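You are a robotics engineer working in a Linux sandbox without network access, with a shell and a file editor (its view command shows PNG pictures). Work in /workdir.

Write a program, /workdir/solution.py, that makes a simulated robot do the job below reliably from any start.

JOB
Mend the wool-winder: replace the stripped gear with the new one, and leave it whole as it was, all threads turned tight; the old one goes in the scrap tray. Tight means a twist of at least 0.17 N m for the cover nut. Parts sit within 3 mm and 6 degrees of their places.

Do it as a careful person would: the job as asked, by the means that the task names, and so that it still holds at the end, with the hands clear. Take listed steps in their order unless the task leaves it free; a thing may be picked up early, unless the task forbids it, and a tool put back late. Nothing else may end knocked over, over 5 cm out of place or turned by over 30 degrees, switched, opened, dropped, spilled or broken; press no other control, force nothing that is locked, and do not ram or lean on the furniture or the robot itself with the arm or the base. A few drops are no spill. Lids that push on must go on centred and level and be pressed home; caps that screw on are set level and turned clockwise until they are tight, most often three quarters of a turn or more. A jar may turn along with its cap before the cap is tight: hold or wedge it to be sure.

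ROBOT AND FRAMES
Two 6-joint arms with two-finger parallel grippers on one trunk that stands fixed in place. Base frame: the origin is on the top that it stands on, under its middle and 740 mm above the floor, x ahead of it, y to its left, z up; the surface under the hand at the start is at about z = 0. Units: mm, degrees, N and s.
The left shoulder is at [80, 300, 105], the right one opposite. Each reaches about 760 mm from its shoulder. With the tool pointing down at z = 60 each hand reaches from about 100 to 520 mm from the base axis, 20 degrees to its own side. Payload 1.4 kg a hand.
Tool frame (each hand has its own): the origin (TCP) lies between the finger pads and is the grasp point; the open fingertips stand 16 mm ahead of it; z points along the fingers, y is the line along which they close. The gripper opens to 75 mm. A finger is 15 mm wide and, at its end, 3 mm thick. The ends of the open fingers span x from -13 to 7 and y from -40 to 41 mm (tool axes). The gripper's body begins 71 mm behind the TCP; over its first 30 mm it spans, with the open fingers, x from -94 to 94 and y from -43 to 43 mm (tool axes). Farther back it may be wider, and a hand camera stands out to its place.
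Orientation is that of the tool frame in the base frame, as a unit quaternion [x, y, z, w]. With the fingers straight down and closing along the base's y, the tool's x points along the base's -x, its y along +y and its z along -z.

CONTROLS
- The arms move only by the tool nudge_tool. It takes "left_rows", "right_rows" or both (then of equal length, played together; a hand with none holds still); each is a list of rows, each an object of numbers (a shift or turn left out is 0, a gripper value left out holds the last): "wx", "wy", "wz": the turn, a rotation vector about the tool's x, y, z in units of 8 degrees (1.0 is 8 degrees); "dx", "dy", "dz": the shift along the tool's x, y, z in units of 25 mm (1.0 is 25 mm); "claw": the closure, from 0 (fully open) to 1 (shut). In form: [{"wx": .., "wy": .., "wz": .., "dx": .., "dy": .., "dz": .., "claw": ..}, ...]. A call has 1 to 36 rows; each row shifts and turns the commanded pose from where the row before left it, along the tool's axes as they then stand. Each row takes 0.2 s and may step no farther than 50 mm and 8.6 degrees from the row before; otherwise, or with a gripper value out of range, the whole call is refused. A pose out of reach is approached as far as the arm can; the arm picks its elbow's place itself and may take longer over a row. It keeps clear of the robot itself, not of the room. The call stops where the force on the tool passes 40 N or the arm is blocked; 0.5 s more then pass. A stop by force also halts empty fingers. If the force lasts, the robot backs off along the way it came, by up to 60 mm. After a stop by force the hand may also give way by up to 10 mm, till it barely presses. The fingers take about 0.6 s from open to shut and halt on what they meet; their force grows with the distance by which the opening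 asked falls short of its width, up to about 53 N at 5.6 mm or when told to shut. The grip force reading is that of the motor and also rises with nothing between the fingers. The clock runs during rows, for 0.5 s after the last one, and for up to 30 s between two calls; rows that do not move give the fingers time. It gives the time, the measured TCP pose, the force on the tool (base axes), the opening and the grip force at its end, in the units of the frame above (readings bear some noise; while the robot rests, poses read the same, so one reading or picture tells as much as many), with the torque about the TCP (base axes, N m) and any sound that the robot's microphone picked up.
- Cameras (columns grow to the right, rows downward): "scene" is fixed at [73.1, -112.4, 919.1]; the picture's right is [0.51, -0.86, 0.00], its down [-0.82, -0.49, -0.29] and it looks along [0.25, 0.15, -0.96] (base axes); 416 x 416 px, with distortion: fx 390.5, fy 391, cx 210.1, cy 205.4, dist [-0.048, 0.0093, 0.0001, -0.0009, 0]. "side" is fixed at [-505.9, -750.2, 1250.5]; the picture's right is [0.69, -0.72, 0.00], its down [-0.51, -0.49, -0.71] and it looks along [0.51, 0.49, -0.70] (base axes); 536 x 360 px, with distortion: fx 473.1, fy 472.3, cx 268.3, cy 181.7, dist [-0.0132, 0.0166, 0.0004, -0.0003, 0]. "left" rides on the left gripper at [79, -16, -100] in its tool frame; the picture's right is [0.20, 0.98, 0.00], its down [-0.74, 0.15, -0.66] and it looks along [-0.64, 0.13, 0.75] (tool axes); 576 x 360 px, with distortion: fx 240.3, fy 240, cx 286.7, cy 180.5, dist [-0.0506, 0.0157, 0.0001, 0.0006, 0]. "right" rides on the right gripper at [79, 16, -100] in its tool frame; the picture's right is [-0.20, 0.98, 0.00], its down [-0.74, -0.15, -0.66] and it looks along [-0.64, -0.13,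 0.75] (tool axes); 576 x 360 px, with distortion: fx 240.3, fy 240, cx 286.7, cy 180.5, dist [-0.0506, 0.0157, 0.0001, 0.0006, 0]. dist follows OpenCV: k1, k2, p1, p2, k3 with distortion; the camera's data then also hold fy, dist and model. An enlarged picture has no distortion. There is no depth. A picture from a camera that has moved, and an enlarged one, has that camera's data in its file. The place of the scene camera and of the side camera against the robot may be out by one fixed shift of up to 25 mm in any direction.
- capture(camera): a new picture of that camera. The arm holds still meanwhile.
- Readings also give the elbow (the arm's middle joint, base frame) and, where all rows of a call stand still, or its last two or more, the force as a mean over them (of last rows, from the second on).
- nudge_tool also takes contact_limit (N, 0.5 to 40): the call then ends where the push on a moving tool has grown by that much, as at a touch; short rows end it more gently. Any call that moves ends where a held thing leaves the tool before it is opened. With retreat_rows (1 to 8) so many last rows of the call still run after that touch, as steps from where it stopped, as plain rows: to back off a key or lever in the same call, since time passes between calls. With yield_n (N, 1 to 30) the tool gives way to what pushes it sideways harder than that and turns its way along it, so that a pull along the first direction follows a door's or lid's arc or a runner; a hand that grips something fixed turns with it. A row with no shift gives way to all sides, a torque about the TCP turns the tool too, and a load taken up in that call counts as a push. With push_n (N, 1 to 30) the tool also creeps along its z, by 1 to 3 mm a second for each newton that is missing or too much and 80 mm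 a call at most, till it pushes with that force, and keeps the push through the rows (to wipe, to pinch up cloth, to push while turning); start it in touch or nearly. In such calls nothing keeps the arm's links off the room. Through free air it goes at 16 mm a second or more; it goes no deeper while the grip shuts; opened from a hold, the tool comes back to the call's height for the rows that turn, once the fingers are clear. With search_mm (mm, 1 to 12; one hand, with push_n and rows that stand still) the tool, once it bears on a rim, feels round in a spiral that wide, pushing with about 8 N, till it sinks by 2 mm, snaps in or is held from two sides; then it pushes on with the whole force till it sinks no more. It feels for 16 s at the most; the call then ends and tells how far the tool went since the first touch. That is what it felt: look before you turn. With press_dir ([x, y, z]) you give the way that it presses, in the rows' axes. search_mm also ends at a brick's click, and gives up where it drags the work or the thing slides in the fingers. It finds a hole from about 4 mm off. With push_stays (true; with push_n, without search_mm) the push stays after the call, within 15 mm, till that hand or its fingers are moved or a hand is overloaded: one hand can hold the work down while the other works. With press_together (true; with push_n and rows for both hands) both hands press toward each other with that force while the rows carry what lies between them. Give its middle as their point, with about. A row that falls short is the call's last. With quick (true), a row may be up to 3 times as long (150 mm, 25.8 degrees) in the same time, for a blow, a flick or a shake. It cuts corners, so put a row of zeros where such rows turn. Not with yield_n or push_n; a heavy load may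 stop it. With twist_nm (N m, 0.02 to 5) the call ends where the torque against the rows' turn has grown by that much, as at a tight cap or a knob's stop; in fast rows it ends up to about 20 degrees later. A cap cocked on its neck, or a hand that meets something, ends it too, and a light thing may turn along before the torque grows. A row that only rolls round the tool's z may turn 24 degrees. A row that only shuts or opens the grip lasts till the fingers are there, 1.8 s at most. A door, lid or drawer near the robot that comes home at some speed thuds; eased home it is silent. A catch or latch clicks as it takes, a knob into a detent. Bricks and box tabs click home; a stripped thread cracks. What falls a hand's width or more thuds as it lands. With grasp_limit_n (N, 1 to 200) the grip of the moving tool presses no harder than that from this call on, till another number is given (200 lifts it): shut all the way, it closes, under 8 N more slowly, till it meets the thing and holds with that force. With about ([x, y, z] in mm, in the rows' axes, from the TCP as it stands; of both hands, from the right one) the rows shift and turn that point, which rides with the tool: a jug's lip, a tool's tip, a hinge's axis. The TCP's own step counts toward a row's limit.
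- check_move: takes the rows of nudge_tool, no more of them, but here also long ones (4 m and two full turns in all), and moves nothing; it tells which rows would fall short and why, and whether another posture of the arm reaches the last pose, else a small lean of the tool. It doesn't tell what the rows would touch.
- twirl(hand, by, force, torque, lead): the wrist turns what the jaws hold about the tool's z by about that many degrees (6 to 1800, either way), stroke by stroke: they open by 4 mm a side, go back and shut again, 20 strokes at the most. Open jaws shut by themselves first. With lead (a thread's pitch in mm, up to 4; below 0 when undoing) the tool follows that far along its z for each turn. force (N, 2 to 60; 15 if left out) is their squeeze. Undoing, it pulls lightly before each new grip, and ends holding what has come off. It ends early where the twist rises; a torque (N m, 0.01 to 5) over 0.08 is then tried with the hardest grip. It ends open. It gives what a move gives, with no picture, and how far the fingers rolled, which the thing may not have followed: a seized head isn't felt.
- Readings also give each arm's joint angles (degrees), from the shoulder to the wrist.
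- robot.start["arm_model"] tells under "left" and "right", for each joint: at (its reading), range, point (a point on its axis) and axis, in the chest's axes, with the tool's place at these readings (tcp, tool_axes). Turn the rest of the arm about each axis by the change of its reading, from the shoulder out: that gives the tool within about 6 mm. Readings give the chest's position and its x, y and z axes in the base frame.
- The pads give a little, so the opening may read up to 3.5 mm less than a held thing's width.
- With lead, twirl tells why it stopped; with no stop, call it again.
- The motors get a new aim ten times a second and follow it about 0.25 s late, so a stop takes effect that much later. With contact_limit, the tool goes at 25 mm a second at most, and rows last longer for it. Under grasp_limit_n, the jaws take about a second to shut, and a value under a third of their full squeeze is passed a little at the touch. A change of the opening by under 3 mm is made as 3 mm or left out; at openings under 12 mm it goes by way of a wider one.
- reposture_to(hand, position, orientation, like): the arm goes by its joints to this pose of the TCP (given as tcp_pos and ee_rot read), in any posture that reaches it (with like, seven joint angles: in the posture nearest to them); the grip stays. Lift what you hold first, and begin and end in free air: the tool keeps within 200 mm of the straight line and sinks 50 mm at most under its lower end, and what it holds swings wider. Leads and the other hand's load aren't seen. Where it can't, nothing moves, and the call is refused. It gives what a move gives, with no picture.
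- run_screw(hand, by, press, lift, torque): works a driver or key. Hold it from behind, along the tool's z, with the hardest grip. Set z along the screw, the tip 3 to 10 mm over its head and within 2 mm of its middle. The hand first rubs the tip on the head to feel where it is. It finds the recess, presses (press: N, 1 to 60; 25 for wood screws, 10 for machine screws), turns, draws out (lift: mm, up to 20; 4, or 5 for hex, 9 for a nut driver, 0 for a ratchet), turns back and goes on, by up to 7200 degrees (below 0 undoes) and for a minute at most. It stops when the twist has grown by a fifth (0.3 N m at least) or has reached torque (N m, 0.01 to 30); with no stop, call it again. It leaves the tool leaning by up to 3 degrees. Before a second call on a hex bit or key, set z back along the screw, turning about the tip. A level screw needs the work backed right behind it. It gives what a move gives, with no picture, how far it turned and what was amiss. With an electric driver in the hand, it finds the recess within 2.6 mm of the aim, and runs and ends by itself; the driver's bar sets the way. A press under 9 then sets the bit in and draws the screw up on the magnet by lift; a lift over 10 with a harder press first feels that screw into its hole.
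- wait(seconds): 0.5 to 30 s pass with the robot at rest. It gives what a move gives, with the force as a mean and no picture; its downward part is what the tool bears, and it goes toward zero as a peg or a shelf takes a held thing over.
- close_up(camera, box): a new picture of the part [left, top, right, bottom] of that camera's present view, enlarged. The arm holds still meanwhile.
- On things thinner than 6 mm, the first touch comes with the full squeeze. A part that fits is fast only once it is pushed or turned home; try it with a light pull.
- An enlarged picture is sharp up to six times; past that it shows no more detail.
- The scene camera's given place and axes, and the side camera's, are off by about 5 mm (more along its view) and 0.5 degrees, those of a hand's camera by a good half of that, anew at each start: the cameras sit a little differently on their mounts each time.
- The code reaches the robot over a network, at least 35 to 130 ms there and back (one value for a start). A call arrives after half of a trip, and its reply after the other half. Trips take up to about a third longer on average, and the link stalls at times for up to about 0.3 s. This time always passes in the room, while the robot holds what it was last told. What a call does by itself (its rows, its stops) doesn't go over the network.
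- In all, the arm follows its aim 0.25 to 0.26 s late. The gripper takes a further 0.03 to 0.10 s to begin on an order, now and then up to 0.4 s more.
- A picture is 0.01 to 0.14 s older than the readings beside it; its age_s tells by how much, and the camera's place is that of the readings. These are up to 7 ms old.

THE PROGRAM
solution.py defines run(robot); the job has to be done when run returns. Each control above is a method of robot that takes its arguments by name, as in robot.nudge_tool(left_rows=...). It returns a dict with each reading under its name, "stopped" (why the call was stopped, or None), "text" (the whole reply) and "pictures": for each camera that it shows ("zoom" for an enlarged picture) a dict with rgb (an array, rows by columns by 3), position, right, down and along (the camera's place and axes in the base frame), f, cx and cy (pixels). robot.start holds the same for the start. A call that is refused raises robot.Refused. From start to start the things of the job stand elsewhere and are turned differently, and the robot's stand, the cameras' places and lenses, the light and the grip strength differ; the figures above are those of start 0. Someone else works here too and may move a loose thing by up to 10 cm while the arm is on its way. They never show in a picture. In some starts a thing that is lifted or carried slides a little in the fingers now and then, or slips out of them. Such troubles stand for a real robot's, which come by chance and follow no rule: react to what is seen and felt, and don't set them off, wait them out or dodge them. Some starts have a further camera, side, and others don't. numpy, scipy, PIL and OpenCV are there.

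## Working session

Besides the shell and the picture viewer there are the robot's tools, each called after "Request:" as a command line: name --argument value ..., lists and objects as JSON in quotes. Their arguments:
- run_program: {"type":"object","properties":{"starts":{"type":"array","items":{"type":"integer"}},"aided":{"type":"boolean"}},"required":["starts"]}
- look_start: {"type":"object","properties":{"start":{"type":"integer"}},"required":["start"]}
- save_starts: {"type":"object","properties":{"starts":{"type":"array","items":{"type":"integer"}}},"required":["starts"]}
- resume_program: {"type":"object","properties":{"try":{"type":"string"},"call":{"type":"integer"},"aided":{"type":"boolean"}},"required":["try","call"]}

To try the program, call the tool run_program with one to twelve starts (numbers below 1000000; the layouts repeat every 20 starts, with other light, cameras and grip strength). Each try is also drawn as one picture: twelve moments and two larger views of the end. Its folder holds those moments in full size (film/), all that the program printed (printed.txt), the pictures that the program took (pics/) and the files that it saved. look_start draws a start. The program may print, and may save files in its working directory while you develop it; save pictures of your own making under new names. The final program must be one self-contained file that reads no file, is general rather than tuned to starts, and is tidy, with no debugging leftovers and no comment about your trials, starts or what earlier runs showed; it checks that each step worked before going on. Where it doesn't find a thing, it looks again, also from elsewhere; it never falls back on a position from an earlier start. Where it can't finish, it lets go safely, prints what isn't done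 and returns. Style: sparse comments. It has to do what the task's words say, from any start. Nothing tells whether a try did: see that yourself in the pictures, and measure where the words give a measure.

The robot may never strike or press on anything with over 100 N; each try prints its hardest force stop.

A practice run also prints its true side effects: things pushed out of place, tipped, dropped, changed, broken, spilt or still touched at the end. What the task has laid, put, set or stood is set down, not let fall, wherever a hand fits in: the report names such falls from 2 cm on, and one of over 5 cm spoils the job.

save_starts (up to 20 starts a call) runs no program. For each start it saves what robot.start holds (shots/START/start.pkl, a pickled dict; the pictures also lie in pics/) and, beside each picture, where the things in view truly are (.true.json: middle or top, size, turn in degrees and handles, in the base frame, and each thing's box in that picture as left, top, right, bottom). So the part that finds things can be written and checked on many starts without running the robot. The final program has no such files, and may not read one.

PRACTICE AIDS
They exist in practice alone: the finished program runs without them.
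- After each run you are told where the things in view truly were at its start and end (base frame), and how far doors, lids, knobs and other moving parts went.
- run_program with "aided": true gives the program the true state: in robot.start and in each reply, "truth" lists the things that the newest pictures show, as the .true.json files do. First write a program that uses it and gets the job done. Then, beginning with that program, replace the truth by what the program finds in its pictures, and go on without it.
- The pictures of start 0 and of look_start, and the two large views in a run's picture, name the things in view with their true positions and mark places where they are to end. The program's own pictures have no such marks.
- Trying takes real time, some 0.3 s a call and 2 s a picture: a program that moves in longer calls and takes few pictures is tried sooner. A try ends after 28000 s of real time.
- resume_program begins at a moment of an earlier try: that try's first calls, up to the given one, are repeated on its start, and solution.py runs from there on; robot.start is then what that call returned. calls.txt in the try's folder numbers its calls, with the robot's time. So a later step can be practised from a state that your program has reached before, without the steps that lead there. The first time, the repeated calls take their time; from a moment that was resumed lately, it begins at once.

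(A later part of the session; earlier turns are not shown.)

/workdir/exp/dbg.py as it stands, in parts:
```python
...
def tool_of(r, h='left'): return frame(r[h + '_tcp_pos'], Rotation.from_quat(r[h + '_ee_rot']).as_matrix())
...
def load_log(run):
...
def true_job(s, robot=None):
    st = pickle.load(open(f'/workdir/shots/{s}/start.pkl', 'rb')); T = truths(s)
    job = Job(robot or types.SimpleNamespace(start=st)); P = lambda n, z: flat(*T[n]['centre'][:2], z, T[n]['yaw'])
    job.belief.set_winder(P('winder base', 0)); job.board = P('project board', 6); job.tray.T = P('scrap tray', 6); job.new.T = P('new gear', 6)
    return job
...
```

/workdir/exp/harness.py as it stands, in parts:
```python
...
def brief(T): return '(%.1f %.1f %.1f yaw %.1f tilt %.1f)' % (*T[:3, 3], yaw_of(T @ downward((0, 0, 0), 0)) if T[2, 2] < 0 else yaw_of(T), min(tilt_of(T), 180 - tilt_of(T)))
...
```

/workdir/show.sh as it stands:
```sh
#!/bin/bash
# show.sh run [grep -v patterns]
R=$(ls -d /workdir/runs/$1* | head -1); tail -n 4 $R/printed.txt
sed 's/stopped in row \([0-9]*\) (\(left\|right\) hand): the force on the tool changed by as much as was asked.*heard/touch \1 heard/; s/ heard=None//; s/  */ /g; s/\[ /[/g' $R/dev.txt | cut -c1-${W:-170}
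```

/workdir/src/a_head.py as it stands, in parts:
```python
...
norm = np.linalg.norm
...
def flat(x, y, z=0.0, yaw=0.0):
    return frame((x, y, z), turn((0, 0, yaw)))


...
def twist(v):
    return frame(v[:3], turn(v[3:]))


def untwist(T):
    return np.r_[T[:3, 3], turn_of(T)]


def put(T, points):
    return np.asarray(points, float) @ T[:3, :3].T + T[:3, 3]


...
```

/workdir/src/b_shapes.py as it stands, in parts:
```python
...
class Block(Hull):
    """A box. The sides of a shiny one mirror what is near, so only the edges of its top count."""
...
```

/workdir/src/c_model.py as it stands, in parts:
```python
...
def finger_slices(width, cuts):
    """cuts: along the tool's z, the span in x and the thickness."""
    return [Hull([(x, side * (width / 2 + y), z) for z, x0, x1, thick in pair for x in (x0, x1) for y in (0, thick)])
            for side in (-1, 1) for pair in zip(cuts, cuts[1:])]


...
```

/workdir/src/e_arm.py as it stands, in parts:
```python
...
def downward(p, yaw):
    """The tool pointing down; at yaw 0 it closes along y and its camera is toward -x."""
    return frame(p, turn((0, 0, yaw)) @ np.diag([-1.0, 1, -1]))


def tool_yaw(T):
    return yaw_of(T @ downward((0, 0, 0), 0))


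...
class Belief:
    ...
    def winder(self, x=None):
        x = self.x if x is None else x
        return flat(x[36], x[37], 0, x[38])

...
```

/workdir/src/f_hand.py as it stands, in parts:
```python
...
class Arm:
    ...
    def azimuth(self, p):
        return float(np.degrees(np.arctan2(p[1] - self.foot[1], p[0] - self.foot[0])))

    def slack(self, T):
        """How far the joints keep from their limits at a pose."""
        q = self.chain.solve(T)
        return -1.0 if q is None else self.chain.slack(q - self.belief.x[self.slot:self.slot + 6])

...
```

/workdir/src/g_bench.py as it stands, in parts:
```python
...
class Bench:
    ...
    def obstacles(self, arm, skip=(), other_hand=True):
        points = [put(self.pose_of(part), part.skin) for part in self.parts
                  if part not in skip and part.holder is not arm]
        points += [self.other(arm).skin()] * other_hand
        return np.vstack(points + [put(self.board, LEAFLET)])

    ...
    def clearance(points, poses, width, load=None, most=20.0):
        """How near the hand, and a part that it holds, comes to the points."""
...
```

```bash
cd /workdir; cat > /tmp/a1.py <<'E'
import sys
exec(open('/workdir/exp/dbg.py').read())
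run=sys.argv[1]; a,b=int(sys.argv[2]),int(sys.argv[3]); h=sys.argv[4] if len(sys.argv)>4 else 'left'
L={l['n']:l for l in load_log(run)}
for n in range(a,b+1):
    l=L[n]; r=l['rep']
    if h+'_tcp_pos' not in r or l['name']!='nudge_tool': print(n,l['name']); continue
    rows=l['kw'].get(h+'_rows') or []
    S=np.eye(4)
    for w in rows: S=S@twist(np.array([w.get(k,0) for k in ('dx','dy','dz','wx','wy','wz')])*(25,25,25,8,8,8))
    T=tool_of(r,h)
    print(n,len(rows),untwist(S),'claw %.2f'%rows[-1]['claw'] if rows and 'claw' in rows[-1] else '',{k:v for k,v in l['kw'].items() if 'rows' not in k},'| t%.1f'%r['time_s'],T[:3,3],'yaw %.0f'%tool_yaw(T),'F',r[h+'_force'],'M',r[h+'_wrist_torque'],'w',r[h+'_grip_width'],(r['stopped'] or '')[:40],r.get('heard') or '')
E
python3 /tmp/a1.py 014_start22 226 257 | sed 's/  */ /g'
```

```text
226 close_up
227 2 [ 1.94 -0.24 6.68 -0.15 -0.03 0.1 ] {} | t425.0 [285.2 40.9 87.1] yaw 25 F [0.2, -0.4, -0.1] M [-0.03, 0.03, 0.03] w 44.5 
228 7 [-1.02 -1.33 21.23 0.01 -0.15 0.09] {'contact_limit': 8} | t427.1 [285.1 41. 66.4] yaw 25 F [-0.3, 0.0, 0.3] M [-0.04, 0.02, 0.01] w 44.5 
229 1 [ 0.04 -0.72 0.57 0.01 -0.15 0.09] {} | t427.9 [285.8 40.3 65.6] yaw 25 F [0.3, 0.6, 0.7] M [0.02, -0.01, 0.02] w 44.5 
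230 1 [ 0.42 0.24 -0.18 0. -0.15 0.2 ] {} | t428.9 [285.2 40. 65. ] yaw 24 F [1.1, -1.1, -0.4] M [-0.03, 0.01, 0.02] w 44.5 
231 1 [-0.22 0.29 -0.81 0.11 0.46 -0.15] {} | t429.6 [285.3 40.1 66.2] yaw 24 F [0.6, -0.2, -0.6] M [-0.01, -0.05, -0.01] w 44.5 
232 1 [0. 0. 0. 0. 0. 0.] claw 0.57 {'grasp_limit_n': 200} | t430.8 [285.3 40. 66.2] yaw 24 F [-0.1, -0.9, 0.4] M [0.0, -0.01, 0.0] w 32.5 
233 9 [-1.36 0.5 -0.36 -0.29 -0.08 45.78] {} | t433.2 [287.1 41.3 66.6] yaw -21 F [-0.2, 0.8, 0.1] M [-0.01, 0.03, -0.01] w 32.5 
234 1 [ 0.59 -0.53 0.13 0.05 -0.03 0.55] {} | t434.0 [286. 40.5 66.5] yaw -22 F [-0.7, 1.0, -0.4] M [0.01, 0.02, -0.01] w 32.5 
235 1 [0. 0. 0. 0. 0. 0.] claw 1.00 {'grasp_limit_n': 200} | t435.0 [286.2 40.9 66.3] yaw -21 F [-0.2, 0.2, 0.5] M [-0.06, -0.01, -0.04] w 23.6 
236 12 [ 0.91 -1.62 2.41 0.06 0.16 -92. ] {} | t438.2 [285.5 39.4 64.3] yaw 70 F [2.2, -3.4, -0.2] M [0.31, 0.17, -0.03] w 23.5 
237 1 [0. 0. 0. 0. 0. 0.] claw 0.57 {'grasp_limit_n': 200} | t439.4 [284.6 39.6 63.9] yaw 70 F [0.7, 0.0, 1.2] M [0.01, 0.02, 0.0] w 31.5 
238 33 [ -2.28 -1.65 -3.14 0.6 -0.53 -124.35] {} | t446.6 [286.9 41.6 66.2] yaw -165 F [0.6, -1.8, 0.0] M [0.04, 0.04, -0.01] w 31.5 
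239 1 [0. 0. 0. 0. 0. 0.] claw 1.00 {'grasp_limit_n': 25} | t447.9 [286.8 41.5 66.4] yaw -165 F [0.1, 1.5, -0.1] M [-0.2, -0.09, 0.02] w 24.1 
240 29 [ -2.66 0.59 -2.55 -0.7 0.39 124.02] {} | t454.3 [290.1 39.6 68.3] yaw 71 F [1.7, -1.0, 0.4] M [-0.01, -0.17, -0.06] w 24.1 
241 1 [0. 0. 0. 0. 0. 0.] claw 0.57 {'grasp_limit_n': 200} | t455.4 [287.2 39.6 69.3] yaw 71 F [1.4, -0.2, 0.2] M [-0.01, -0.03, -0.04] w 32.1 
242 33 [ -1.46 0.48 2.41 0.38 -0.99 -124.09] {} | t462.8 [284.9 41.3 67.7] yaw -165 F [1.1, -2.2, 1.7] M [-0.01, 0.0, 0.03] w 32.1 
243 1 [ 2.13 0.74 0.63 -0.26 0.49 0.47] {} | t463.5 [285.8 41.3 66. ] yaw -165 F [0.7, -1.1, 0.4] M [-0.01, 0.05, 0.0] w 32.1 
244 1 [ 1.17 0.43 -0.99 -0.12 0.16 0.02] {} | t464.3 [287.3 40.7 67.3] yaw -165 F [-1.1, 0.6, -0.8] M [0.0, -0.01, -0.01] w 32.1 
245 1 [0. 0. 0. 0. 0. 0.] claw 1.00 {'grasp_limit_n': 25} | t465.5 [287.9 38.6 67. ] yaw -166 F [0.5, -1.9, 1.7] M [0.12, 0.02, 0.07] w 23.8 
246 29 [ -2.66 0.59 -2.55 -0.7 0.39 124.02] {} | t472.0 [294. 40.9 68.9] yaw 71 F [3.5, 0.8, -1.2] M [0.03, 0.02, -0.03] w 24.0 
247 1 [0. 0. 0. 0. 0. 0.] claw 0.57 {'grasp_limit_n': 200} | t473.1 [290.5 39.9 69.3] yaw 71 F [2.1, -1.1, -0.4] M [0.04, -0.01, 0.0] w 32.1 
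248 33 [ -0.06 3.51 2.55 -0.74 -0.99 -123.91] {} | t480.4 [293.2 48.8 71.9] yaw -165 F [4.6, 1.0, 1.8] M [0.07, -0.06, 0.08] w 31.8 
249 1 [-7.89 6.06 4.63 -1.45 -2.78 0.68] {} | t481.2 [277.8 33.8 64.9] yaw -166 F [1.7, -1.8, -0.2] M [0.04, -0.05, -0.01] w 32.0 
250 1 [10.54 -4.88 -3.13 1.66 3.27 -0.65] {} | t482.1 [283.4 37.3 66.7] yaw -166 F [-0.5, -0.2, 0.0] M [-0.04, 0.02, 0.0] w 32.0 
251 1 [0. 0. 0. 0. 0. 0.] claw 1.00 {'grasp_limit_n': 25} | t483.3 [285.2 35.4 66. ] yaw -166 F [-0.7, 0.3, 0.3] M [-0.16, -0.01, -0.04] w 24.1 
252 29 [ -2.66 0.59 -2.55 -0.7 0.39 124.02] {} | t489.8 [280.3 30.4 69.5] yaw 70 F [0.2, -4.7, -3.1] M [-0.01, 0.1, -0.06] w 24.1 
253 1 [0. 0. 0. 0. 0. 0.] claw 0.57 {'grasp_limit_n': 200} | t490.9 [282.3 36.7 68.5] yaw 70 F [-1.2, 0.7, -0.1] M [0.01, -0.01, -0.01] w 32.1 
254 33 [ -5.86 -3.1 1.24 1.83 -0.22 -124.62] {} | t498.2 [289.2 41.8 67. ] yaw -165 F [1.0, -0.7, -0.8] M [0.01, -0.02, -0.01] w 32.1 
255 1 [-2.19 0.08 0.17 0.12 -0.73 0.26] {} | t499.0 [285.3 42.2 66.9] yaw -165 F [0.1, 1.4, 0.0] M [-0.03, -0.03, -0.01] w 32.1 
256 1 [ 1.47 1.47 -0.16 -0.49 0.46 0.25] {} | t499.8 [286.4 41.6 66.8] yaw -166 F [1.6, -1.1, 0.8] M [-0.02, 0.01, -0.02] w 32.1 
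257 1 [0. 0. 0. 0. 0. 0.] claw 1.00 {'grasp_limit_n': 25} | t501.6 [290.5 42.8 68.8] yaw -166 F [-0.4, 2.4, 1.2] M [0.02, 0.03, -0.05] w 0.0 
```

```bash
cd /workdir; for s in 20 28; do W=150 ./show.sh 014_start$s | awk '/===== screw_on/{f=1} /===== press_on/{f=0} f' | grep -v "sight\|truth\|offer\|spot\|touch" ; done | cut -c1-130
```

```text
===== screw_on cover nut n 503 t 843 08:41:15
 at grasp [-0.22 0.41 -0.43 -0.14 -0.06 -0.13] [-0.4 0.6 -0.8]
 winder left 0.75 418 [-0.4 1.02 -0.85 -0.18 -0.02 0.03] play [-0.55 -0.5 0.38] (335.6 166.8 0.0 yaw -66.0 tilt 0.0)
 winder left 0.77 414 [-0.06 0.13 0.2 -0.13 0.13 -0.14] play [-0.04 -0.08 -0.12] (335.5 166.9 0.0 yaw -66.0 tilt 0.0)
 lower [0.4 0.4 7.25] [0.33 0.11 0.37] [0.6 -0.6 0.9] True
 lower [0.29 0.13 7.13] [0.34 0.11 0.37] [0.4 -0.3 1.2] True
 turned -235 of -236 rise 6.05 [0.19 0.44 -0.48] [0.9 0.1 0.9] [-0.07 -0.1 0.01] 23.8
 turned -239 of -240 rise 5.38 [0.03 0.74 -0.07] [0.4 0.5 2. ] [-0.02 0.08 0.1 ] 24.0
 turned -239 of -240 rise 4.72 [0.3 1.15 0.08] [1.6 -1.2 -0.2] [-0.02 0.06 0.03] 24.0
 turned -239 of -240 rise 4.05 [0.15 0.45 0.08] [1. 0.6 0.1] [-0.03 -0.02 0.04] 24.0
 turned -240 of -240 rise 3.39 [0.15 0.54 -0.63] [1.4 0.2 -0.2] [0. -0.01 0.05] 23.8
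 turned -239 of -240 rise 2.72 [-0.04 0.46 -0.61] [1.5 -0.3 0.2] [0.02 0.06 0.04] 24.0
 turned -239 of -240 rise 2.06 [0.34 0.54 -0.02] [2.1 -0.5 -1. ] [0.12 0.16 -0.01] 24.0
 turned -239 of -240 rise 1.39 [0.06 0.64 -0.31] [0.9 0.7 -0.6] [-0.11 -0.15 0. ] 23.8
 turned -239 of -240 rise 0.73 [0.2 1.15 0.26] [0.1 -0.6 -0.1] [-0.01 -0.01 0.07] 24.0
 [580] stopped in row 3 (left hand): the torque grew by the amount asked; the commanded pose is now the measured one
 turned -12 of -240 rise 0.69 [0.13 0.91 1.02] [1.4 -0.3 -0.1] [0.04 0.06 -0.05] 23.8
 turned -1 of -2 rise 0.69 [-0.24 1.28 0.34] [-1.9 -0.4 -1.1] [0.11 -0.33 0.16] 23.8
 turned -1 of -2 rise 0.69 [-0.25 0.83 0.15] [-2.4 0.1 4.4] [0.14 -0.24 0.15] 23.8
 turned -1 of -2 rise 0.69 [-0.06 0.76 0.47] [2.4 0.6 5.7] [-0.01 0.4 0.07] 23.8
 turned -1 of -2 rise 0.68 [0. 1. 0.43] [-2.4 -0.4 -0.5] [0.13 -0.29 0.19] 23.8
 turned -0 of -2 rise 0.68 [0.1 0.84 0.46] [-2.9 0.5 -0.2] [0.12 -0.33 0.32] 23.8
 turned 0 of -2 rise 0.68 [0.1 0.64 0.46] [0.6 0.1 0.6] [0.02 0.32 0.22] 23.8
 turned 1 of -2 rise 0.69 [0.07 0.69 0.47] [-0.7 -1. 1.7] [0.02 0.29 0.25] 23.8
 turned 0 of -2 rise 0.69 [0.27 0.64 0.42] [-1.3 -0.9 -0.4] [0.05 -0.04 0.44] 23.8
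 winder left 0.79 544 [-0.3 -0.12 0.14 0.13 0.44 -0.09] play [0.16 -0.14 -0.07] (335.3 166.9 0.0 yaw -66.0 tilt 0.0)
 seat [0.58 -0.34 1.08 0.26 -0.77 -155.42]
== checkpoint 597 screw_on t=1057
===== screw_on cover nut n 597 t 1057 08:50:18
 at grasp [-0.31 0.05 1.37 0.09 -0.18 -0.02] [2. -0.2 -0.2]
 winder left 0.77 661 [0.27 -1.32 -0.47 1.16 0.09 -0.07] play [0.51 0.36 0.08] (335.3 167.1 0.0 yaw -66.0 tilt 0.0)
 winder left 0.77 619 [-0.1 -0.72 -1.1 1.21 0.24 0.09] play [0.01 0. 0.48] (334.9 167.0 0.0 yaw -65.9 tilt 0.0)
 lower [0.4 -0.37 6.96] [-0.02 -0.01 -0.02] [-0.3 1.6 1.2] True
 lower [0.58 -0.07 6.96] [0.06 0.07 0.05] [0.3 -0.3 0.8] True
 [631] stopped in row 12 (left hand): the torque grew by the amount asked; the commanded pose is now the measured one
 turned -83 of -232 rise 6.47 [5.57 -0.05 0.58] [1.6 -1. 3.2] [0.08 0.07 0.01] 23.8
 turned -2 of -2 rise 6.46 [2.03 0.57 0.85] [-1.1 1.1 -0.2] [-0.05 -0.02 0.02] 23.5
 turned -2 of -2 rise 6.46 [2.05 0.1 0.98] [-0.3 -1.2 1.2] [0.04 0.32 -0.03] 23.5
 turned -2 of -2 rise 6.45 [2.12 0.45 0.8 ] [-0.7 1.5 0. ] [-0.02 0.03 0.06] 23.5
 turned -2 of -2 rise 6.45 [2.04 0.27 0.71] [-1.7 1.1 1.7] [0. 0. 0.08] 23.5
 turned -2 of -2 rise 6.44 [1.86 -0.44 0.65] [-1.5 1. 0.3] [-0.05 -0.09 0.04] 23.5
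 turned -2 of -2 rise 6.44 [2.06 0.07 0.78] [-0.4 0.4 0.6] [-0.09 -0.02 0.04] 23.5
 turned -2 of -2 rise 6.43 [1.67 -0.29 0.41] [-3.2 1.6 -0.3] [-0.16 -0.22 0.08] 23.5
 turned -2 of -2 rise 6.43 [2.53 1.04 1.24] [-1.1 0. 0.1] [-0.06 -0.04 0.07] 23.5
 turned -2 of -2 rise 6.42 [2.29 0.18 1.26] [3. -0.9 2.9] [0.15 0.32 -0.02] 23.5
 turned -2 of -2 rise 6.42 [1.91 -0.07 0.91] [-2.4 0.8 1.1] [-0.01 0.01 0.04] 23.5
 turned -2 of -2 rise 6.41 [2.24 -0.03 1.14] [0.6 -0.2 3.1] [0.03 -0.04 0. ] 23.5
 turned -2 of -2 rise 6.41 [2.35 0.53 0.6 ] [-1.9 0.7 0.3] [0.01 -0.06 0. ] 23.5
 turned -236 of -236 rise 5.75 [0.32 -0.55 -0.22] [-1. 0.3 1.2] [-0.12 -0.1 0.02] 23.8
 turned -235 of -236 rise 5.10 [0.69 -1.19 -0.2 ] [0.6 0.2 0.1] [-0.01 0.09 0.02] 24.0
 turned -236 of -236 rise 4.44 [0.96 -0.37 0.75] [1.9 -2.3 0.3] [0.03 0. 0.04] 24.0
 turned -235 of -236 rise 3.79 [1.05 -0.75 0.81] [1.6 -1.6 1.6] [-0.09 0.07 0.06] 24.0
 turned -235 of -236 rise 3.13 [0.94 -0.35 -0.2 ] [-0.7 0.4 1.5] [-0.17 -0.17 0. ] 23.8
 turned -235 of -236 rise 2.48 [0.87 -0.37 -0.36] [-0.5 -1.5 1.3] [-0.16 -0.11 0.04] 24.0
 turned -236 of -236 rise 1.83 [0.57 -1.08 0.32] [3. -2.3 0.2] [0.16 0.12 0.03] 23.5
 [688] stopped in row 13 (left hand): the torque grew by the amount asked; the commanded pose is now the measured one
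 turned -90 of -236 rise 1.58 [2.99 -2.79 0.12] [1. -1. 2.1] [-0.07 -0.04 -0.01] 24.0
 turned -2 of -2 rise 1.57 [1.82 -0.3 -0.61] [-2.4 0.7 -1. ] [-0.11 -0.03 0.03] 23.5
 turned -1 of -2 rise 1.57 [2.5 -0.28 -0.62] [1.9 -1.2 -0.7] [0.13 0.35 0.06] 23.5
 turned -1 of -2 rise 1.56 [2.49 -0.35 -0.71] [1.2 0.5 -0.2] [0.05 0.29 0.05] 23.5
 turned -2 of -2 rise 1.56 [2.48 -0.29 -0.7 ] [0. -0.5 -0.6] [0.13 0.18 0.01] 23.5
 turned -2 of -2 rise 1.55 [2.5 -0.36 -0.67] [0.8 0.7 0.4] [0.08 0.27 0.07] 23.5
 turned -1 of -2 rise 1.55 [2.9 0.07 -0.64] [0.2 -0.8 -0.6] [0.16 0.26 0.06] 23.5
 turned -2 of -2 rise 1.54 [2.81 -0.37 -0.63] [-1.2 1.1 -0.6] [-0.08 -0.14 0.01] 23.5
 turned -2 of -2 rise 1.54 [2.82 -0.33 -0.69] [0.1 0.4 0.8] [0.1 0.13 -0.01] 23.5
 turned -2 of -2 rise 1.53 [3.06 -0.48 -0.55] [1.1 -2. -0.2] [0.13 0.23 0.02] 23.5
 turned -2 of -2 rise 1.53 [2.95 -0.05 -0.5 ] [-1.9 1.4 -0.4] [-0.05 -0.19 0.03] 23.5
 turned -1 of -2 rise 1.53 [3.37 -0.02 -0.48] [-0.5 -0.1 0.6] [0.27 0.23 0.02] 23.5
 turned -1 of -2 rise 1.52 [3.5 0.03 -0.45] [0.3 -1.2 -0.1] [0.21 0.33 -0.01] 23.5
 turned -235 of -236 rise 0.87 [-0.38 -2.68 0.08] [1.6 -1.9 1.4] [-0.07 0. 0.06] 23.8
 [714] stopped in row 8 (left hand): the torque grew by the amount asked; the commanded pose is now the measured one
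 turned -55 of -236 rise 0.72 [3.13 -1.81 0.65] [1.3 0.7 3. ] [-0.09 -0.08 -0.1 ] 24.0
 turned -1 of -2 rise 0.71 [1.1 -0.54 0.92] [2.3 -0.8 3.9] [0.1 0.32 0.16] 23.5
 turned -1 of -2 rise 0.71 [1.4 -0.2 0.66] [0.5 0.3 1.5] [0.08 0.27 0.19] 23.5
 turned -0 of -2 rise 0.71 [1.49 0.03 0.77] [1.1 -0.9 0.1] [0.1 0.26 0.18] 23.5
 turned -0 of -2 rise 0.71 [1.38 -0.23 0.98] [-0.8 0.1 0.4] [-0.1 -0.12 0.27] 23.5
 turned 0 of -2 rise 0.71 [1.78 0.01 0.8 ] [-0.8 0.6 1.3] [0.03 0.18 0.27] 23.5
 turned -0 of -2 rise 0.71 [1.68 -0.36 0.94] [-2.7 1.2 -0.5] [-0.06 -0.13 0.31] 23.5
 turned 0 of -2 rise 0.71 [1.9 -0.31 0.97] [-1.1 0. -0.7] [0.04 0.09 0.28] 23.5
 turned 1 of -2 rise 0.71 [1.81 -0.58 0.99] [-0.4 0.6 -0.1] [-0.05 0.1 0.45] 23.5
 winder tries ['0.33', '0.65'] 1075
 winder left 0.65 1075 [3.13 -1.36 0.19 0.44 0.14 -6.31] play [0.19 0.41 -0.11] (342.9 166.9 0.0 yaw -72.3 tilt 0.0)
 seat [0.59 -0.01 1.27 -0.1 -0.26 -128.27]
== checkpoint 733 screw_on t=1304
===== screw_on cover nut n 537 t 834 08:40:58
 at grasp [-0.13 -0.1 -0.1 0.02 -0.09 -0.23] [0.9 -1.6 0.1]
 winder left 0.77 435 [-0.16 0.16 -1.4 -0.89 -0.07 0.27] play [-0.05 -0.02 0.38] (324.8 101.9 0.0 yaw -76.0 tilt 0.0)
 winder left 0.76 435 [0.04 0.12 -0.12 -0.44 -0.03 0.16] play [-0.06 0.02 0.01] (324.9 102.0 0.0 yaw -75.9 tilt 0.0)
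 lower [0.39 0.12 7.18] [0.05 0.16 0.08] [0. -0.9 0. ] True
 lower [-0.13 -0.4 7.34] [-0.04 0.24 0.08] [0. -0.5 0.1] True
 turned -236 of -236 rise 6.05 [-0.22 1.15 -0.34] [-0.7 -0.1 4. ] [-0.04 0.01 0.01] 23.7
 turned -240 of -240 rise 5.38 [-0.36 0.77 -0.71] [-0.9 0.2 3.1] [0.04 -0.12 0.04] 23.9
 turned -240 of -240 rise 4.71 [-0.13 -0.12 0.27] [2.5 0.1 0.5] [0.06 0.15 0.01] 24.1
 turned -239 of -240 rise 4.05 [-0.22 0.86 0.95] [0.7 0.4 1.7] [-0.13 -0.14 0.03] 23.7
 turned -239 of -240 rise 3.38 [-0.13 0.52 1.03] [0.8 0.7 0.1] [0.02 -0.01 0.04] 24.1
 turned -240 of -240 rise 2.72 [0.17 0.69 0.65] [-0.7 -0.2 1.5] [0.05 0. 0.07] 24.1
 turned -240 of -240 rise 2.05 [-0.48 0.61 -0.27] [-1.9 1.2 -0.5] [0.02 -0.05 0.03] 23.8
 turned -240 of -240 rise 1.39 [0.09 0.71 -0.38] [-0.2 -0.2 -0.4] [-0.04 -0.02 0.05] 24.1
 turned -239 of -240 rise 0.72 [0.32 1.05 0.35] [-0.1 0.8 1. ] [0.04 -0.02 0.04] 23.9
 [615] stopped in row 4 (left hand): the torque grew by the amount asked; the commanded pose is now the measured one
 turned -26 of -240 rise 0.65 [-0.04 0.75 0.32] [1.9 -1.9 0.5] [0.05 0.03 -0.04] 23.8
 turned -1 of -2 rise 0.65 [0.15 0.83 -0.2 ] [-3.3 0.5 0.2] [-0.02 -0.47 0.14] 23.8
 turned -0 of -2 rise 0.65 [0.25 1.15 -0.16] [0. -0.6 0.7] [0.01 0.06 0.19] 23.8
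 turned -0 of -2 rise 0.65 [0.42 1.07 -0.35] [-1.6 -0.7 -0.2] [0.15 0.11 0.29] 23.8
 turned -0 of -2 rise 0.65 [0.37 0.78 -0.37] [-0.2 -0.5 2. ] [0.08 -0.15 0.2 ] 23.8
 turned 0 of -2 rise 0.65 [1.05 0.91 -0.34] [2.3 -0.9 -0.1] [0.19 0.2 0.35] 23.8
 turned 1 of -2 rise 0.65 [1.08 0.49 -0.31] [2. 0.3 -1. ] [-0.08 0.04 0.32] 23.8
 turned 1 of -2 rise 0.65 [0.74 0.07 -0.44] [0. -0.5 -1.7] [0.15 0.11 0.37] 23.8
 winder left 0.78 556 [-0.46 1.32 0.19 0.3 0.25 -0.56] play [-0.67 -0.51 -0.07] (324.9 102.1 0.0 yaw -76.1 tilt 0.0)
 seat [0.77 -0.6 1.37 -0.48 0.2 -94.62]
== checkpoint 631 screw_on t=1051
===== screw_on cover nut n 631 t 1051 08:50:11
SETBACK the cover nut is not to be seen
== checkpoint 641 setback t=1061
===== screw_on cover nut n 645 t 1067 08:50:31
SETBACK the cover nut is not to be seen
== checkpoint 655 setback t=1074
===== screw_on cover nut n 659 t 1080 08:50:49
 at grasp [-0.2 -0.24 -0.37 -0.11 0.11 -0.22] [0.9 -0.4 -0.1]
 winder left 0.73 594 [-1.13 -0.02 0.18 1.13 0.26 -0.4 ] play [-0.02 -0.02 -0.44] (325.4 103.3 0.0 yaw -76.6 tilt 0.0)
 winder left 0.76 553 [-0.48 0.78 0.31 0.98 0.12 0.25] play [-0.07 -0.05 -0.16] (325.7 103.8 0.0 yaw -76.3 tilt 0.0)
 winder left 0.76 553 [0.05 -0.51 -0.43 0.86 0.14 -0.03] play [0.13 0.08 0.11] (325.4 103.7 0.0 yaw -76.4 tilt 0.0)
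 lower [0.95 -0.83 6.65] [-0.12 0.2 -0.16] [-0.2 0.2 -1.6] True
 lower [0.91 -0.62 6.95] [-0.43 0. 0.31] [3.4 -1.1 0. ] True
 turned -235 of -236 rise 6.05 [0.43 -0.16 -0.84] [0.5 -0.1 1.2] [-0.15 -0.02 0.04] 23.7
 turned -240 of -240 rise 5.38 [-0.22 -0.06 -0.75] [-0.5 0.8 4.7] [0.02 0.02 0.05] 24.2
 turned -240 of -240 rise 4.72 [0.49 0.12 0.87] [1.8 -1. 2.9] [0.05 0.04 0.08] 23.7
 [724] stopped in row 14 (left hand): the torque grew by the amount asked; the commanded pose is now the measured one
 turned -94 of -240 rise 4.46 [2.82 -1.44 -0.57] [0.3 -0.2 3.6] [-0.28 -0.51 -0.24] 23.9
 turned -1 of -2 rise 4.45 [0.7 -0.1 0.48] [-0.5 1. 0. ] [0.02 0.3 0.04] 23.8
 turned -2 of -2 rise 4.45 [0.82 -0.09 0.42] [-1.5 -0.1 0.6] [0.1 0.33 0.04] 23.8
 turned -1 of -2 rise 4.44 [1.3 0.34 0.41] [1.7 -0.9 0.3] [0.25 0.36 0.05] 23.8
 turned -2 of -2 rise 4.44 [0.4 -0.37 0.62] [-0.4 1.3 -1.1] [-0.05 0.36 0.06] 23.8
 turned -2 of -2 rise 4.43 [1.32 -0.17 0.86] [0. -1.2 0.5] [-0.09 -0.06 0. ] 23.8
 turned -1 of -2 rise 4.43 [1.2 -0.07 0.78] [-0.1 -0.7 -1.7] [0.09 0.24 -0.04] 23.8
 turned -1 of -2 rise 4.43 [1.52 0.34 0.62] [-0.1 -0.3 -0.7] [0.18 0.26 -0.01] 23.8
 turned -1 of -2 rise 4.42 [1.72 0.98 0.55] [-0.4 -1.5 0.4] [0.26 0.3 -0.01] 23.8
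 turned -2 of -2 rise 4.42 [1.2 0.03 0.59] [-0.5 1.2 0.9] [0.02 0.06 -0.01] 23.8
 turned -1 of -2 rise 4.42 [1.34 0.21 0.62] [0.7 -0.6 0.1] [0.22 0.36 -0.02] 23.8
 turned -2 of -2 rise 4.41 [1.71 0.85 0.67] [-0.9 -0.6 -0.3] [0.09 -0.02 0.03] 23.8
 turned -2 of -2 rise 4.41 [1.3 0.43 0.53] [-3. 0.8 -0.2] [0. -0.03 0.04] 23.8
 turned -240 of -240 rise 3.74 [-0.35 -0.38 0.54] [1.1 -1.8 -0.3] [-0.05 -0.02 0.07] 23.8
 [749] stopped in row 21 (left hand): the torque grew by the amount asked; the commanded pose is now the measured one
 turned -155 of -240 rise 3.31 [0.51 -1.87 -0.77] [-1.7 2.2 0.6] [-0.04 0.09 0.01] 23.8
 turned -2 of -2 rise 3.31 [0.72 0.22 -0.28] [0.7 -0.3 1.2] [-0.09 0.02 0.02] 23.5
 turned -2 of -2 rise 3.30 [1.31 0.88 -0.44] [0. -0.3 0.6] [0.12 0.26 0. ] 23.5
 turned -1 of -2 rise 3.30 [1.21 0.57 -0.42] [0.8 -0.2 -0.2] [0.12 0.3 0. ] 23.5
 turned -2 of -2 rise 3.29 [1.15 0.68 -0.31] [-1.1 0.2 -0.2] [0.18 0.24 0. ] 23.5
 turned -2 of -2 rise 3.29 [1.43 0.77 -0.25] [0.1 0.9 -1.7] [0.09 0.15 0.01] 23.5
 turned -2 of -2 rise 3.28 [2.18 0.95 -0.17] [-1.1 -0.5 -1.5] [0.05 0.28 0.01] 23.5
 turned -2 of -2 rise 3.28 [1.42 0.07 -0.03] [4.6 -2.1 2.5] [0.22 0.38 -0.02] 23.5
 turned -2 of -2 rise 3.27 [1.82 0.44 -0.03] [0.7 -1. -0.1] [0.01 0.03 0.08] 23.5
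 turned -2 of -2 rise 3.27 [1.95 0.46 -0.05] [1. -0.5 -0.4] [0.04 0.05 0.04] 23.5
 turned -2 of -2 rise 3.26 [1.97 0.44 -0.13] [1.9 -1. 0.7] [-0.03 -0.01 0.05] 23.5
 turned -2 of -2 rise 3.26 [1.87 0.21 -0.24] [1.5 -0.5 3.2] [0.08 0.04 0.05] 23.5
 turned -2 of -2 rise 3.25 [1.76 0. -0.18] [1.7 -1.8 1.8] [0.23 0.24 0.06] 23.5
 turned -240 of -240 rise 2.58 [-0.19 -0.04 0.21] [-0.2 -1. 0.3] [0. 0.04 0.04] 23.7
 turned -240 of -240 rise 1.92 [-0.31 0.1 0.31] [1. -1.8 1.8] [0.03 0.09 0.05] 24.1
 [777] stopped in row 13 (left hand): the torque grew by the amount asked; the commanded pose is now the measured one
 turned -93 of -240 rise 1.66 [2.21 -2.62 -0.96] [3. -2.6 2.4] [0.15 0. -0.06] 24.1
 turned -2 of -2 rise 1.65 [1.14 -1.07 0.29] [1.1 -0.4 -0.1] [0. 0.28 0. ] 23.7
 turned -2 of -2 rise 1.65 [1.05 -1.41 0.34] [0.8 0.7 -0.3] [0.02 0.29 0.08] 23.7
 turned -2 of -2 rise 1.65 [1.68 -0.66 0.33] [0.8 -0.1 -0.3] [0.09 0.29 0.03] 23.7
 turned -2 of -2 rise 1.64 [2.43 -0.48 0.41] [3.7 -1.4 2. ] [0.13 0.29 0.05] 23.7
 turned -2 of -2 rise 1.64 [2.74 -0.14 0.18] [-2.2 1.6 -3.5] [-0.13 -0.23 0.09] 23.7
 turned -2 of -2 rise 1.63 [2.74 -0.12 0.05] [-2.5 -0.4 -1.8] [-0.07 -0.18 0.03] 23.7
 turned -2 of -2 rise 1.63 [1.81 -1.06 0.32] [1.3 -0.5 3.1] [0.02 -0.02 0.03] 23.7
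 turned -2 of -2 rise 1.62 [1.68 -0.73 0.19] [-2.2 2.9 -2.6] [-0.26 -0.27 0.04] 23.7
 turned -2 of -2 rise 1.62 [1.82 -0.75 0.16] [-1.3 1.2 -2.1] [-0.13 -0.12 0.02] 23.7
 turned -2 of -2 rise 1.61 [2.32 -0.35 0.17] [-1.3 0.8 -3.9] [-0.04 -0.09 0.05] 23.7
 turned -3 of -2 rise 1.60 [2.08 -1.38 0.18] [0.3 -0.4 0. ] [-0.14 -0.14 0.01] 23.7
 turned -2 of -2 rise 1.60 [2.19 -1.29 0.12] [1.1 0.2 -1.3] [0.18 0.28 0.01] 23.7
 turned -240 of -240 rise 0.93 [-0.17 -1.56 0.73] [0.1 -3.1 3.6] [0.13 0. 0.03] 23.9
 [804] stopped in row 8 (left hand): the torque grew by the amount asked; the commanded pose is now the measured one
 turned -57 of -240 rise 0.77 [2.67 -2.44 -0.18] [2.3 -1.2 2. ] [0.1 0.01 -0.04] 24.1
 turned -1 of -2 rise 0.77 [1.48 -0.15 0.57] [0.4 0.5 0.4] [0.15 0.18 0.2 ] 23.4
 turned -0 of -2 rise 0.77 [1.49 -0.16 0.67] [-0.5 0.4 0. ] [0.08 0.25 0.14] 23.4
 turned -0 of -2 rise 0.77 [1.09 -0.76 0.72] [-0.3 0.8 -0.1] [0.03 0.02 0.22] 23.4
 turned -0 of -2 rise 0.77 [1.09 -0.87 0.95] [-1.5 1.8 0.5] [-0.14 -0.16 0.23] 23.4
 turned 0 of -2 rise 0.77 [1.59 -0.34 0.87] [0.7 -0.3 0.4] [0.05 0.15 0.3 ] 23.4
 turned 0 of -2 rise 0.77 [1.18 -0.94 0.79] [-1.9 1.1 0.3] [-0.11 -0.08 0.33] 23.4
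 turned 0 of -2 rise 0.77 [1.73 -0.34 0.84] [-2.4 0.1 -0.8] [-0.09 -0.14 0.36] 23.4
 winder left 0.78 947 [2.64 -0.52 0.6 0.18 -0. -4.06] play [0.13 0.19 -0.29] (330.9 102.5 0.0 yaw -80.4 tilt 0.0)
 seat [0.27 -0.03 0.8 0.23 0.22 -18.65]
== checkpoint 822 screw_on t=1345
```

```bash
cd /workdir; cat > /tmp/a2.py <<'E'
exec(open('/workdir/exp/dbg.py').read())
@lru_cache(None)
def hand_solids(width):
    cuts = [(16, -6, 7, 3), (-20, -38, 9, 12), (-40, -60, 10, 21), (-53, -92, 11, 28), (-72, -92, 12, 28)]
    return finger_slices(width, cuts) + [Block((-95, -48, -95), (12, 48, -71), None),
                                         Block((-100, -38, -215), (-8, 38, -95), None),
                                         Block((-8, -34, -135), (100, 34, -82), None)]
for s in range(20):
    job=true_job(s); W=job.belief.winder()
    job.cone.holder=job.wheel.holder=None; job.cone.T=job.wheel.T=flat(0,900)
    out=[]
    for nut in job.nuts:
      for arm in job.arms:
        p=put(W@nut.seat,(0,0,24)); pts=job.obstacles(arm,[nut],False); best=[];span=[]
        for yaw in arm.azimuth(p)+np.arange(-120,121,4):
            T=downward(p,yaw)
            span=span+[yaw] if job.clearance(pts,[T],32)>5 and arm.slack(T)>3.5 else []
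            best=max(best,span,key=len)
        out.append('%s r%3.0f %3d'%(arm.name[0],norm(p[:2]-arm.foot),4*len(best)-4))
    print(s,brief(W),out, job.left.foot)
E
python3 /tmp/a2.py
```

```text
0 (337.0 159.0 0.0 yaw -67.0 tilt 0.0) ['l r239 240', 'r r604  -4', 'l r372  72', 'r r495  -4'] [ 60.1 300. ]
1 (296.0 213.0 0.0 yaw -125.0 tilt 0.0) ['l r297 240', 'r r669  -4', 'l r243 124', 'r r490   0'] [ 60.1 300.1]
2 (298.0 108.0 0.0 yaw -100.0 tilt 0.0) ['l r271 240', 'r r573  -4', 'l r349  88', 'r r402 196'] [ 60.1 300. ]
3 (302.0 102.0 0.0 yaw -87.0 tilt 0.0) ['l r254 240', 'r r560  -4', 'l r368  76', 'r r409 180'] [ 60.1 299.8]
4 (304.0 77.0 0.0 yaw -68.0 tilt 0.0) ['l r239 240', 'r r517  -4', 'l r400  80', 'r r410 156'] [ 60. 300.]
5 (249.0 110.0 0.0 yaw -73.0 tilt 0.0) ['l r181 240', 'r r535  -4', 'l r337  76', 'r r398 168'] [ 59.9 300. ]
6 (309.0 81.0 0.0 yaw -54.0 tilt 0.0) ['l r229 240', 'r r503  -4', 'l r406  88', 'r r434  88'] [ 60.  300.1]
7 (228.0 22.0 0.0 yaw -87.0 tilt 0.0) ['l r236 240', 'r r458  44', 'l r393  76', 'r r300 180'] [ 60.2 300. ]
8 (314.0 106.0 0.0 yaw -75.0 tilt 0.0) ['l r244 240', 'r r557  -4', 'l r382  68', 'r r431 100'] [ 60.  299.8]
9 (281.0 212.0 0.0 yaw -89.0 tilt 0.0) ['l r220 240', 'r r656  -4', 'l r276  92', 'r r489   0'] [ 59.8 300.1]
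10 (305.0 126.0 0.0 yaw -58.0 tilt 0.0) ['l r207 240', 'r r549  -4', 'l r372  80', 'r r461  40'] [ 59.8 300. ]
11 (290.0 166.0 0.0 yaw -124.0 tilt 0.0) ['l r293 240', 'r r625  -4', 'l r272 116', 'r r445  64'] [ 59.9 299.9]
12 (334.0 187.0 0.0 yaw -90.0 tilt 0.0) ['l r274 240', 'r r653  -4', 'l r333  96', 'r r494  -4'] [ 59.9 299.9]
13 (221.0 203.0 0.0 yaw -92.0 tilt 0.0) ['l r165 240', 'r r631  -4', 'l r235  84', 'r r455  48'] [ 59.9 300.2]
14 (290.0 43.0 0.0 yaw -130.0 tilt 0.0) ['l r346 240', 'r r519  -4', 'l r364 108', 'r r338 228'] [ 60. 300.]
15 (224.0 164.0 0.0 yaw -79.0 tilt 0.0) ['l r147 240', 'r r586  -4', 'l r276  72', 'r r428 180'] [ 60.1 300.2]
16 (320.0 130.0 0.0 yaw -67.0 tilt 0.0) ['l r230 240', 'r r571  -4', 'l r376  72', 'r r462  36'] [ 60.1 300. ]
17 (278.0 106.0 0.0 yaw -102.0 tilt 0.0) ['l r256 240', 'r r563  -4', 'l r336  88', 'r r388 200'] [ 60.  300.1]
18 (323.0 163.0 0.0 yaw -117.0 tilt 0.0) ['l r314  88', 'r r638  -4', 'l r307 112', 'r r456  44'] [ 60.1 300.2]
19 (332.0 29.0 0.0 yaw -93.0 tilt 0.0) ['l r323 240', 'r r516  -4', 'l r439  76', 'r r369 176'] [ 59.9 300.1]
```

```bash
cd /workdir; W=150 ./show.sh 014_start39 | awk '/===== unscrew/{f++} f>=2' | grep -v "truth\|offer\|spot\|touch" | head -70 | cut -c1-130
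```

```text
===== unscrew cover nut n 219 t 419 08:23:23
 winder left 0.79 1335 [1.46 -1.47 0.57 -0.06 -0.24 -0.24] play [0.71 0.67 -0.11] (329.6 32.2 0.0 yaw -92.7 tilt 0.0)
 at grasp [-0.02 -0.15 -1.17 0.06 -0.22 -0.13] [-1.3 2.7 -1.1]
 turned 79 of 80 rise 0.22 [0.67 0.64 0.93] [2.2 -1.8 1. ] [0.18 0.04 -0.07] 23.4
 turned 92 of 92 rise 0.47 [1.32 -0.05 0.53] [2.8 -3.4 4.4] [0.01 0.18 -0.02] 23.8
 turned 91 of 92 rise 0.73 [0.94 -0.17 0.18] [-1.1 3.1 0.6] [-0.02 0.05 -0.01] 23.8
 turned 92 of 92 rise 0.98 [1.02 -0.18 0.59] [-1.9 1.5 -0.8] [0.03 0.08 -0.05] 24.1
 turned 92 of 92 rise 1.24 [1.9 0.54 0.25] [-2.6 3.8 -0.3] [-0.03 -0.07 -0.02] 23.8
 turned 92 of 92 rise 1.49 [1.32 0.64 -0.83] [-2.3 4.3 -0.6] [-0.07 0.04 -0.02] 24.1
 turned 91 of 92 rise 1.75 [1.33 0.92 0.23] [-2.6 3.3 0.6] [-0.01 -0.03 -0.04] 23.8
 turned 91 of 92 rise 2.00 [1.52 0.15 0.16] [-2.8 2.4 -0.2] [-0.02 -0.1 -0.05] 24.1
 turned 92 of 92 rise 2.25 [0.73 0.32 0.47] [-0.6 1.9 -0.2] [0. -0.04 -0.06] 23.7
 turned 91 of 92 rise 2.51 [1.72 0.14 0.18] [-2.7 3.5 0.2] [-0.04 -0.08 -0.06] 24.1
 turned 92 of 92 rise 2.76 [1.99 0.34 0.65] [2.3 -4.1 0.7] [0.05 0.05 -0.06] 23.7
 turned 92 of 92 rise 3.02 [1.71 0.13 1.37] [2.6 -3.1 0.8] [0.03 0.1 -0.04] 24.1
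 turned 91 of 92 rise 3.27 [0.34 -0.47 0.25] [0. 1.6 0.4] [-0.01 0.07 -0.04] 23.8
 turned 91 of 92 rise 3.52 [1.22 -0.38 0.74] [2.8 -2. 2.4] [0. 0.09 -0.04] 24.0
 turned 92 of 92 rise 3.78 [1.62 -1.17 0.13] [3. -4. 1.6] [0. 0.24 -0.05] 23.8
 turned 91 of 92 rise 4.03 [0.54 -0.08 0.28] [-1.5 3.4 -0.5] [-0.11 0.06 -0.05] 23.8
 turned 92 of 92 rise 4.29 [0.94 -1.45 -0.38] [-2.1 2.7 0.5] [0. 0.03 -0.04] 23.8
 turned 91 of 92 rise 4.54 [1.43 -0.35 0.04] [-2.4 3.6 0.6] [-0.06 -0.01 -0.02] 23.8
 turned 91 of 92 rise 4.79 [1.24 -0.46 -0.65] [-1.3 2.8 -0.4] [0.06 0.04 -0.03] 24.1
 turned 91 of 92 rise 5.05 [1.34 -0.05 -0.23] [-1.4 4.4 -0.3] [-0.12 -0.1 -0.04] 23.8
 turned 92 of 92 rise 5.30 [0.93 -1.37 0.6 ] [-2.1 3. -0.7] [-0.07 0.01 -0.03] 24.1
 turned 91 of 92 rise 5.56 [1.33 -0.17 0.19] [-0.3 0.4 -0.8] [0.01 0.13 -0.04] 23.8
 turned 87 of 88 rise 5.80 [1.76 -0.66 0.86] [1.1 -0.1 3.2] [0.04 0.17 -0.06] 24.1
 turned 88 of 88 rise 6.04 [0.55 -1. 2.61] [-1.2 3.3 -0.5] [-0.01 -0.01 -0.03] 23.8
 turned 88 of 88 rise 6.29 [1.08 -0.58 0.6 ] [1.1 -2.4 0.8] [0.02 0.01 0. ] 24.1
 turned 88 of 88 rise 6.53 [1.45 -0.78 1.12] [3.4 -2. 0.5] [-0.03 -0.03 -0.03] 23.8
 bear left 7 [0.53 1.37 4.3 ] [0.2 -0.57 -0.45] [0. -1.4 -0.6] 23.8
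 turned 86 of 88 rise 6.77 [1.63 -0.39 1.88] [0.4 1.6 0.4] [-0.01 0. -0.22] 23.8
 turned 77 of 80 rise 0.21 [1.47 0.93 -0.7 ] [2.4 -2. 3.1] [0.15 0.09 -0.59] 23.2
 turned 80 of 80 rise 0.22 [1.07 -0.37 1.05] [2.3 -2.1 1. ] [0.04 0. 0.01] 23.2
 turned 92 of 92 rise 0.48 [0.54 0.51 1.21] [-1.9 4.3 -0.5] [0.04 -0.04 -0.03] 24.1
 turned 92 of 92 rise 0.73 [1.06 -0.58 0.3 ] [0.4 -1. 0.6] [0.02 0. -0.04] 23.8
 turned 92 of 92 rise 0.98 [0.92 -0.95 -0.59] [-2.9 3.3 -0.3] [0. 0.03 -0.03] 24.0
 turned 92 of 92 rise 1.24 [1.02 0.81 0.48] [-1.6 1.2 0.1] [-0.04 0. 0.01] 24.0
 turned 92 of 92 rise 1.49 [1.32 -0.45 -0.27] [-1.9 3.4 0.9] [-0.04 -0.02 0. ] 23.8
 turned 92 of 92 rise 1.75 [0.73 -1.28 0.24] [-2.5 3.4 0.2] [-0.01 0.02 -0.05] 24.1
 turned 92 of 92 rise 2.01 [0.72 -0.38 1.44] [0.6 -1.9 0.5] [-0.02 0. 0.01] 23.8
 turned 92 of 92 rise 2.26 [1.21 -0.27 1.04] [-1. 2.4 -0.6] [0.02 -0.01 -0.02] 24.1
 turned 92 of 92 rise 2.51 [0.72 -1.26 1.82] [-2.3 3.4 -1.6] [-0.01 -0.03 -0.05] 23.8
 turned 92 of 92 rise 2.77 [0.71 -0.17 0.72] [-2.1 2.2 -1.4] [0. -0.01 0.04] 24.1
 turned 92 of 92 rise 3.02 [1.03 -0.17 1.07] [1.8 -1.5 1.1] [0.01 0.03 0. ] 24.0
 turned 92 of 92 rise 3.28 [0.91 -0.17 1.54] [-2.2 3.6 -0.2] [-0.03 -0.01 -0.05] 23.8
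 turned 92 of 92 rise 3.53 [1.32 0.54 -0.06] [1.1 -2.7 4.7] [0.02 0.04 -0.05] 24.1
 turned 91 of 92 rise 3.79 [0.83 -1.18 0.13] [3.1 -3.6 0.8] [0.01 0.03 -0.02] 23.8
 turned 91 of 92 rise 4.04 [1.24 -0.17 -0.64] [2.3 -3.6 1.3] [-0.01 0.01 0. ] 24.1
 turned 91 of 92 rise 4.29 [0.55 -0.79 0.48] [-2. 4.3 0.1] [-0.01 0.01 -0.01] 23.8
 turned 92 of 92 rise 4.55 [0.45 -0.27 -0.2 ] [-2.2 3.2 -0.1] [-0.01 -0.01 -0.05] 24.1
 turned 92 of 92 rise 4.80 [0.94 -0.77 0.68] [-2. 2.7 -0.9] [0.02 -0.01 -0.02] 23.8
 turned 92 of 92 rise 5.06 [0.92 -0.08 1.66] [2.6 -3.5 0.8] [-0.01 -0.01 -0.02] 24.1
SETBACK the cover nut does not come off
== checkpoint 484 setback t=937
===== unscrew cover nut n 487 t 942 08:47:40
 winder left 0.72 974 [1.26 -1.39 -0.63 0.06 -0.25 -0.2 ] play [0.73 0.59 0.26] (328.9 33.3 0.0 yaw -92.6 tilt 0.0)
 at grasp [-0.29 0.09 -1.05 -0.06 0.04 -0.06] [-0.6 0. -0.7]
 turned 96 of 96 rise 5.32 [1.74 -0.55 1.06] [-0.7 1.7 0.6] [-0.01 -0.04 0.01] 23.6
 turned 96 of 96 rise 5.59 [1.21 -0.43 2.24] [-1.3 3.1 -0.2] [-0.02 -0.03 0. ] 23.8
 turned 95 of 96 rise 5.85 [1.6 -0.34 1.28] [1.3 -1.1 0. ] [0.01 0.03 0. ] 24.1
 turned 92 of 92 rise 6.11 [0.79 -1.72 0.57] [-0.4 0.8 0.3] [-0.01 0.04 -0.03] 23.7
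 turned 92 of 92 rise 6.37 [0.66 -0.32 -0.09] [2.7 -3.2 1.1] [0.02 0.05 -0.03] 24.1
 turned 92 of 92 rise 6.62 [0.06 0.07 0.25] [-1.1 2.1 -0.5] [0.01 -0.01 0.01] 23.8
 bear left 7 [-0.78 3.05 3.13] [0.19 -0.02 0.39] [1.2 -1.6 0.2] 23.8
 turned 92 of 92 rise 6.88 [0.28 -0.93 1.23] [2. -3.1 0.5] [0.06 0. -0.01] 24.0
 bear left 7 [0.6 1.41 6.28] [0.23 -0.33 -0.03] [-3. 2.2 -0.8] 24.0
 turned 90 of 92 rise 6.95 [1.84 -0.81 1.63] [-2. 2.7 0.2] [-0.02 0.02 -0.2 ] 24.0
 turned 76 of 80 rise 0.21 [1.16 1.04 0.4 ] [2.6 -2.7 0.2] [0.14 0.05 -0.63] 23.4
 turned 76 of 80 rise 0.21 [0.88 0.83 -0.7 ] [4.3 -2.6 1.7] [0.25 0.26 -0.75] 23.4
 turned 76 of 80 rise 0.21 [0.09 0.11 -0.33] [4.6 -1.4 3.9] [0.19 0.15 -0.76] 23.4
```

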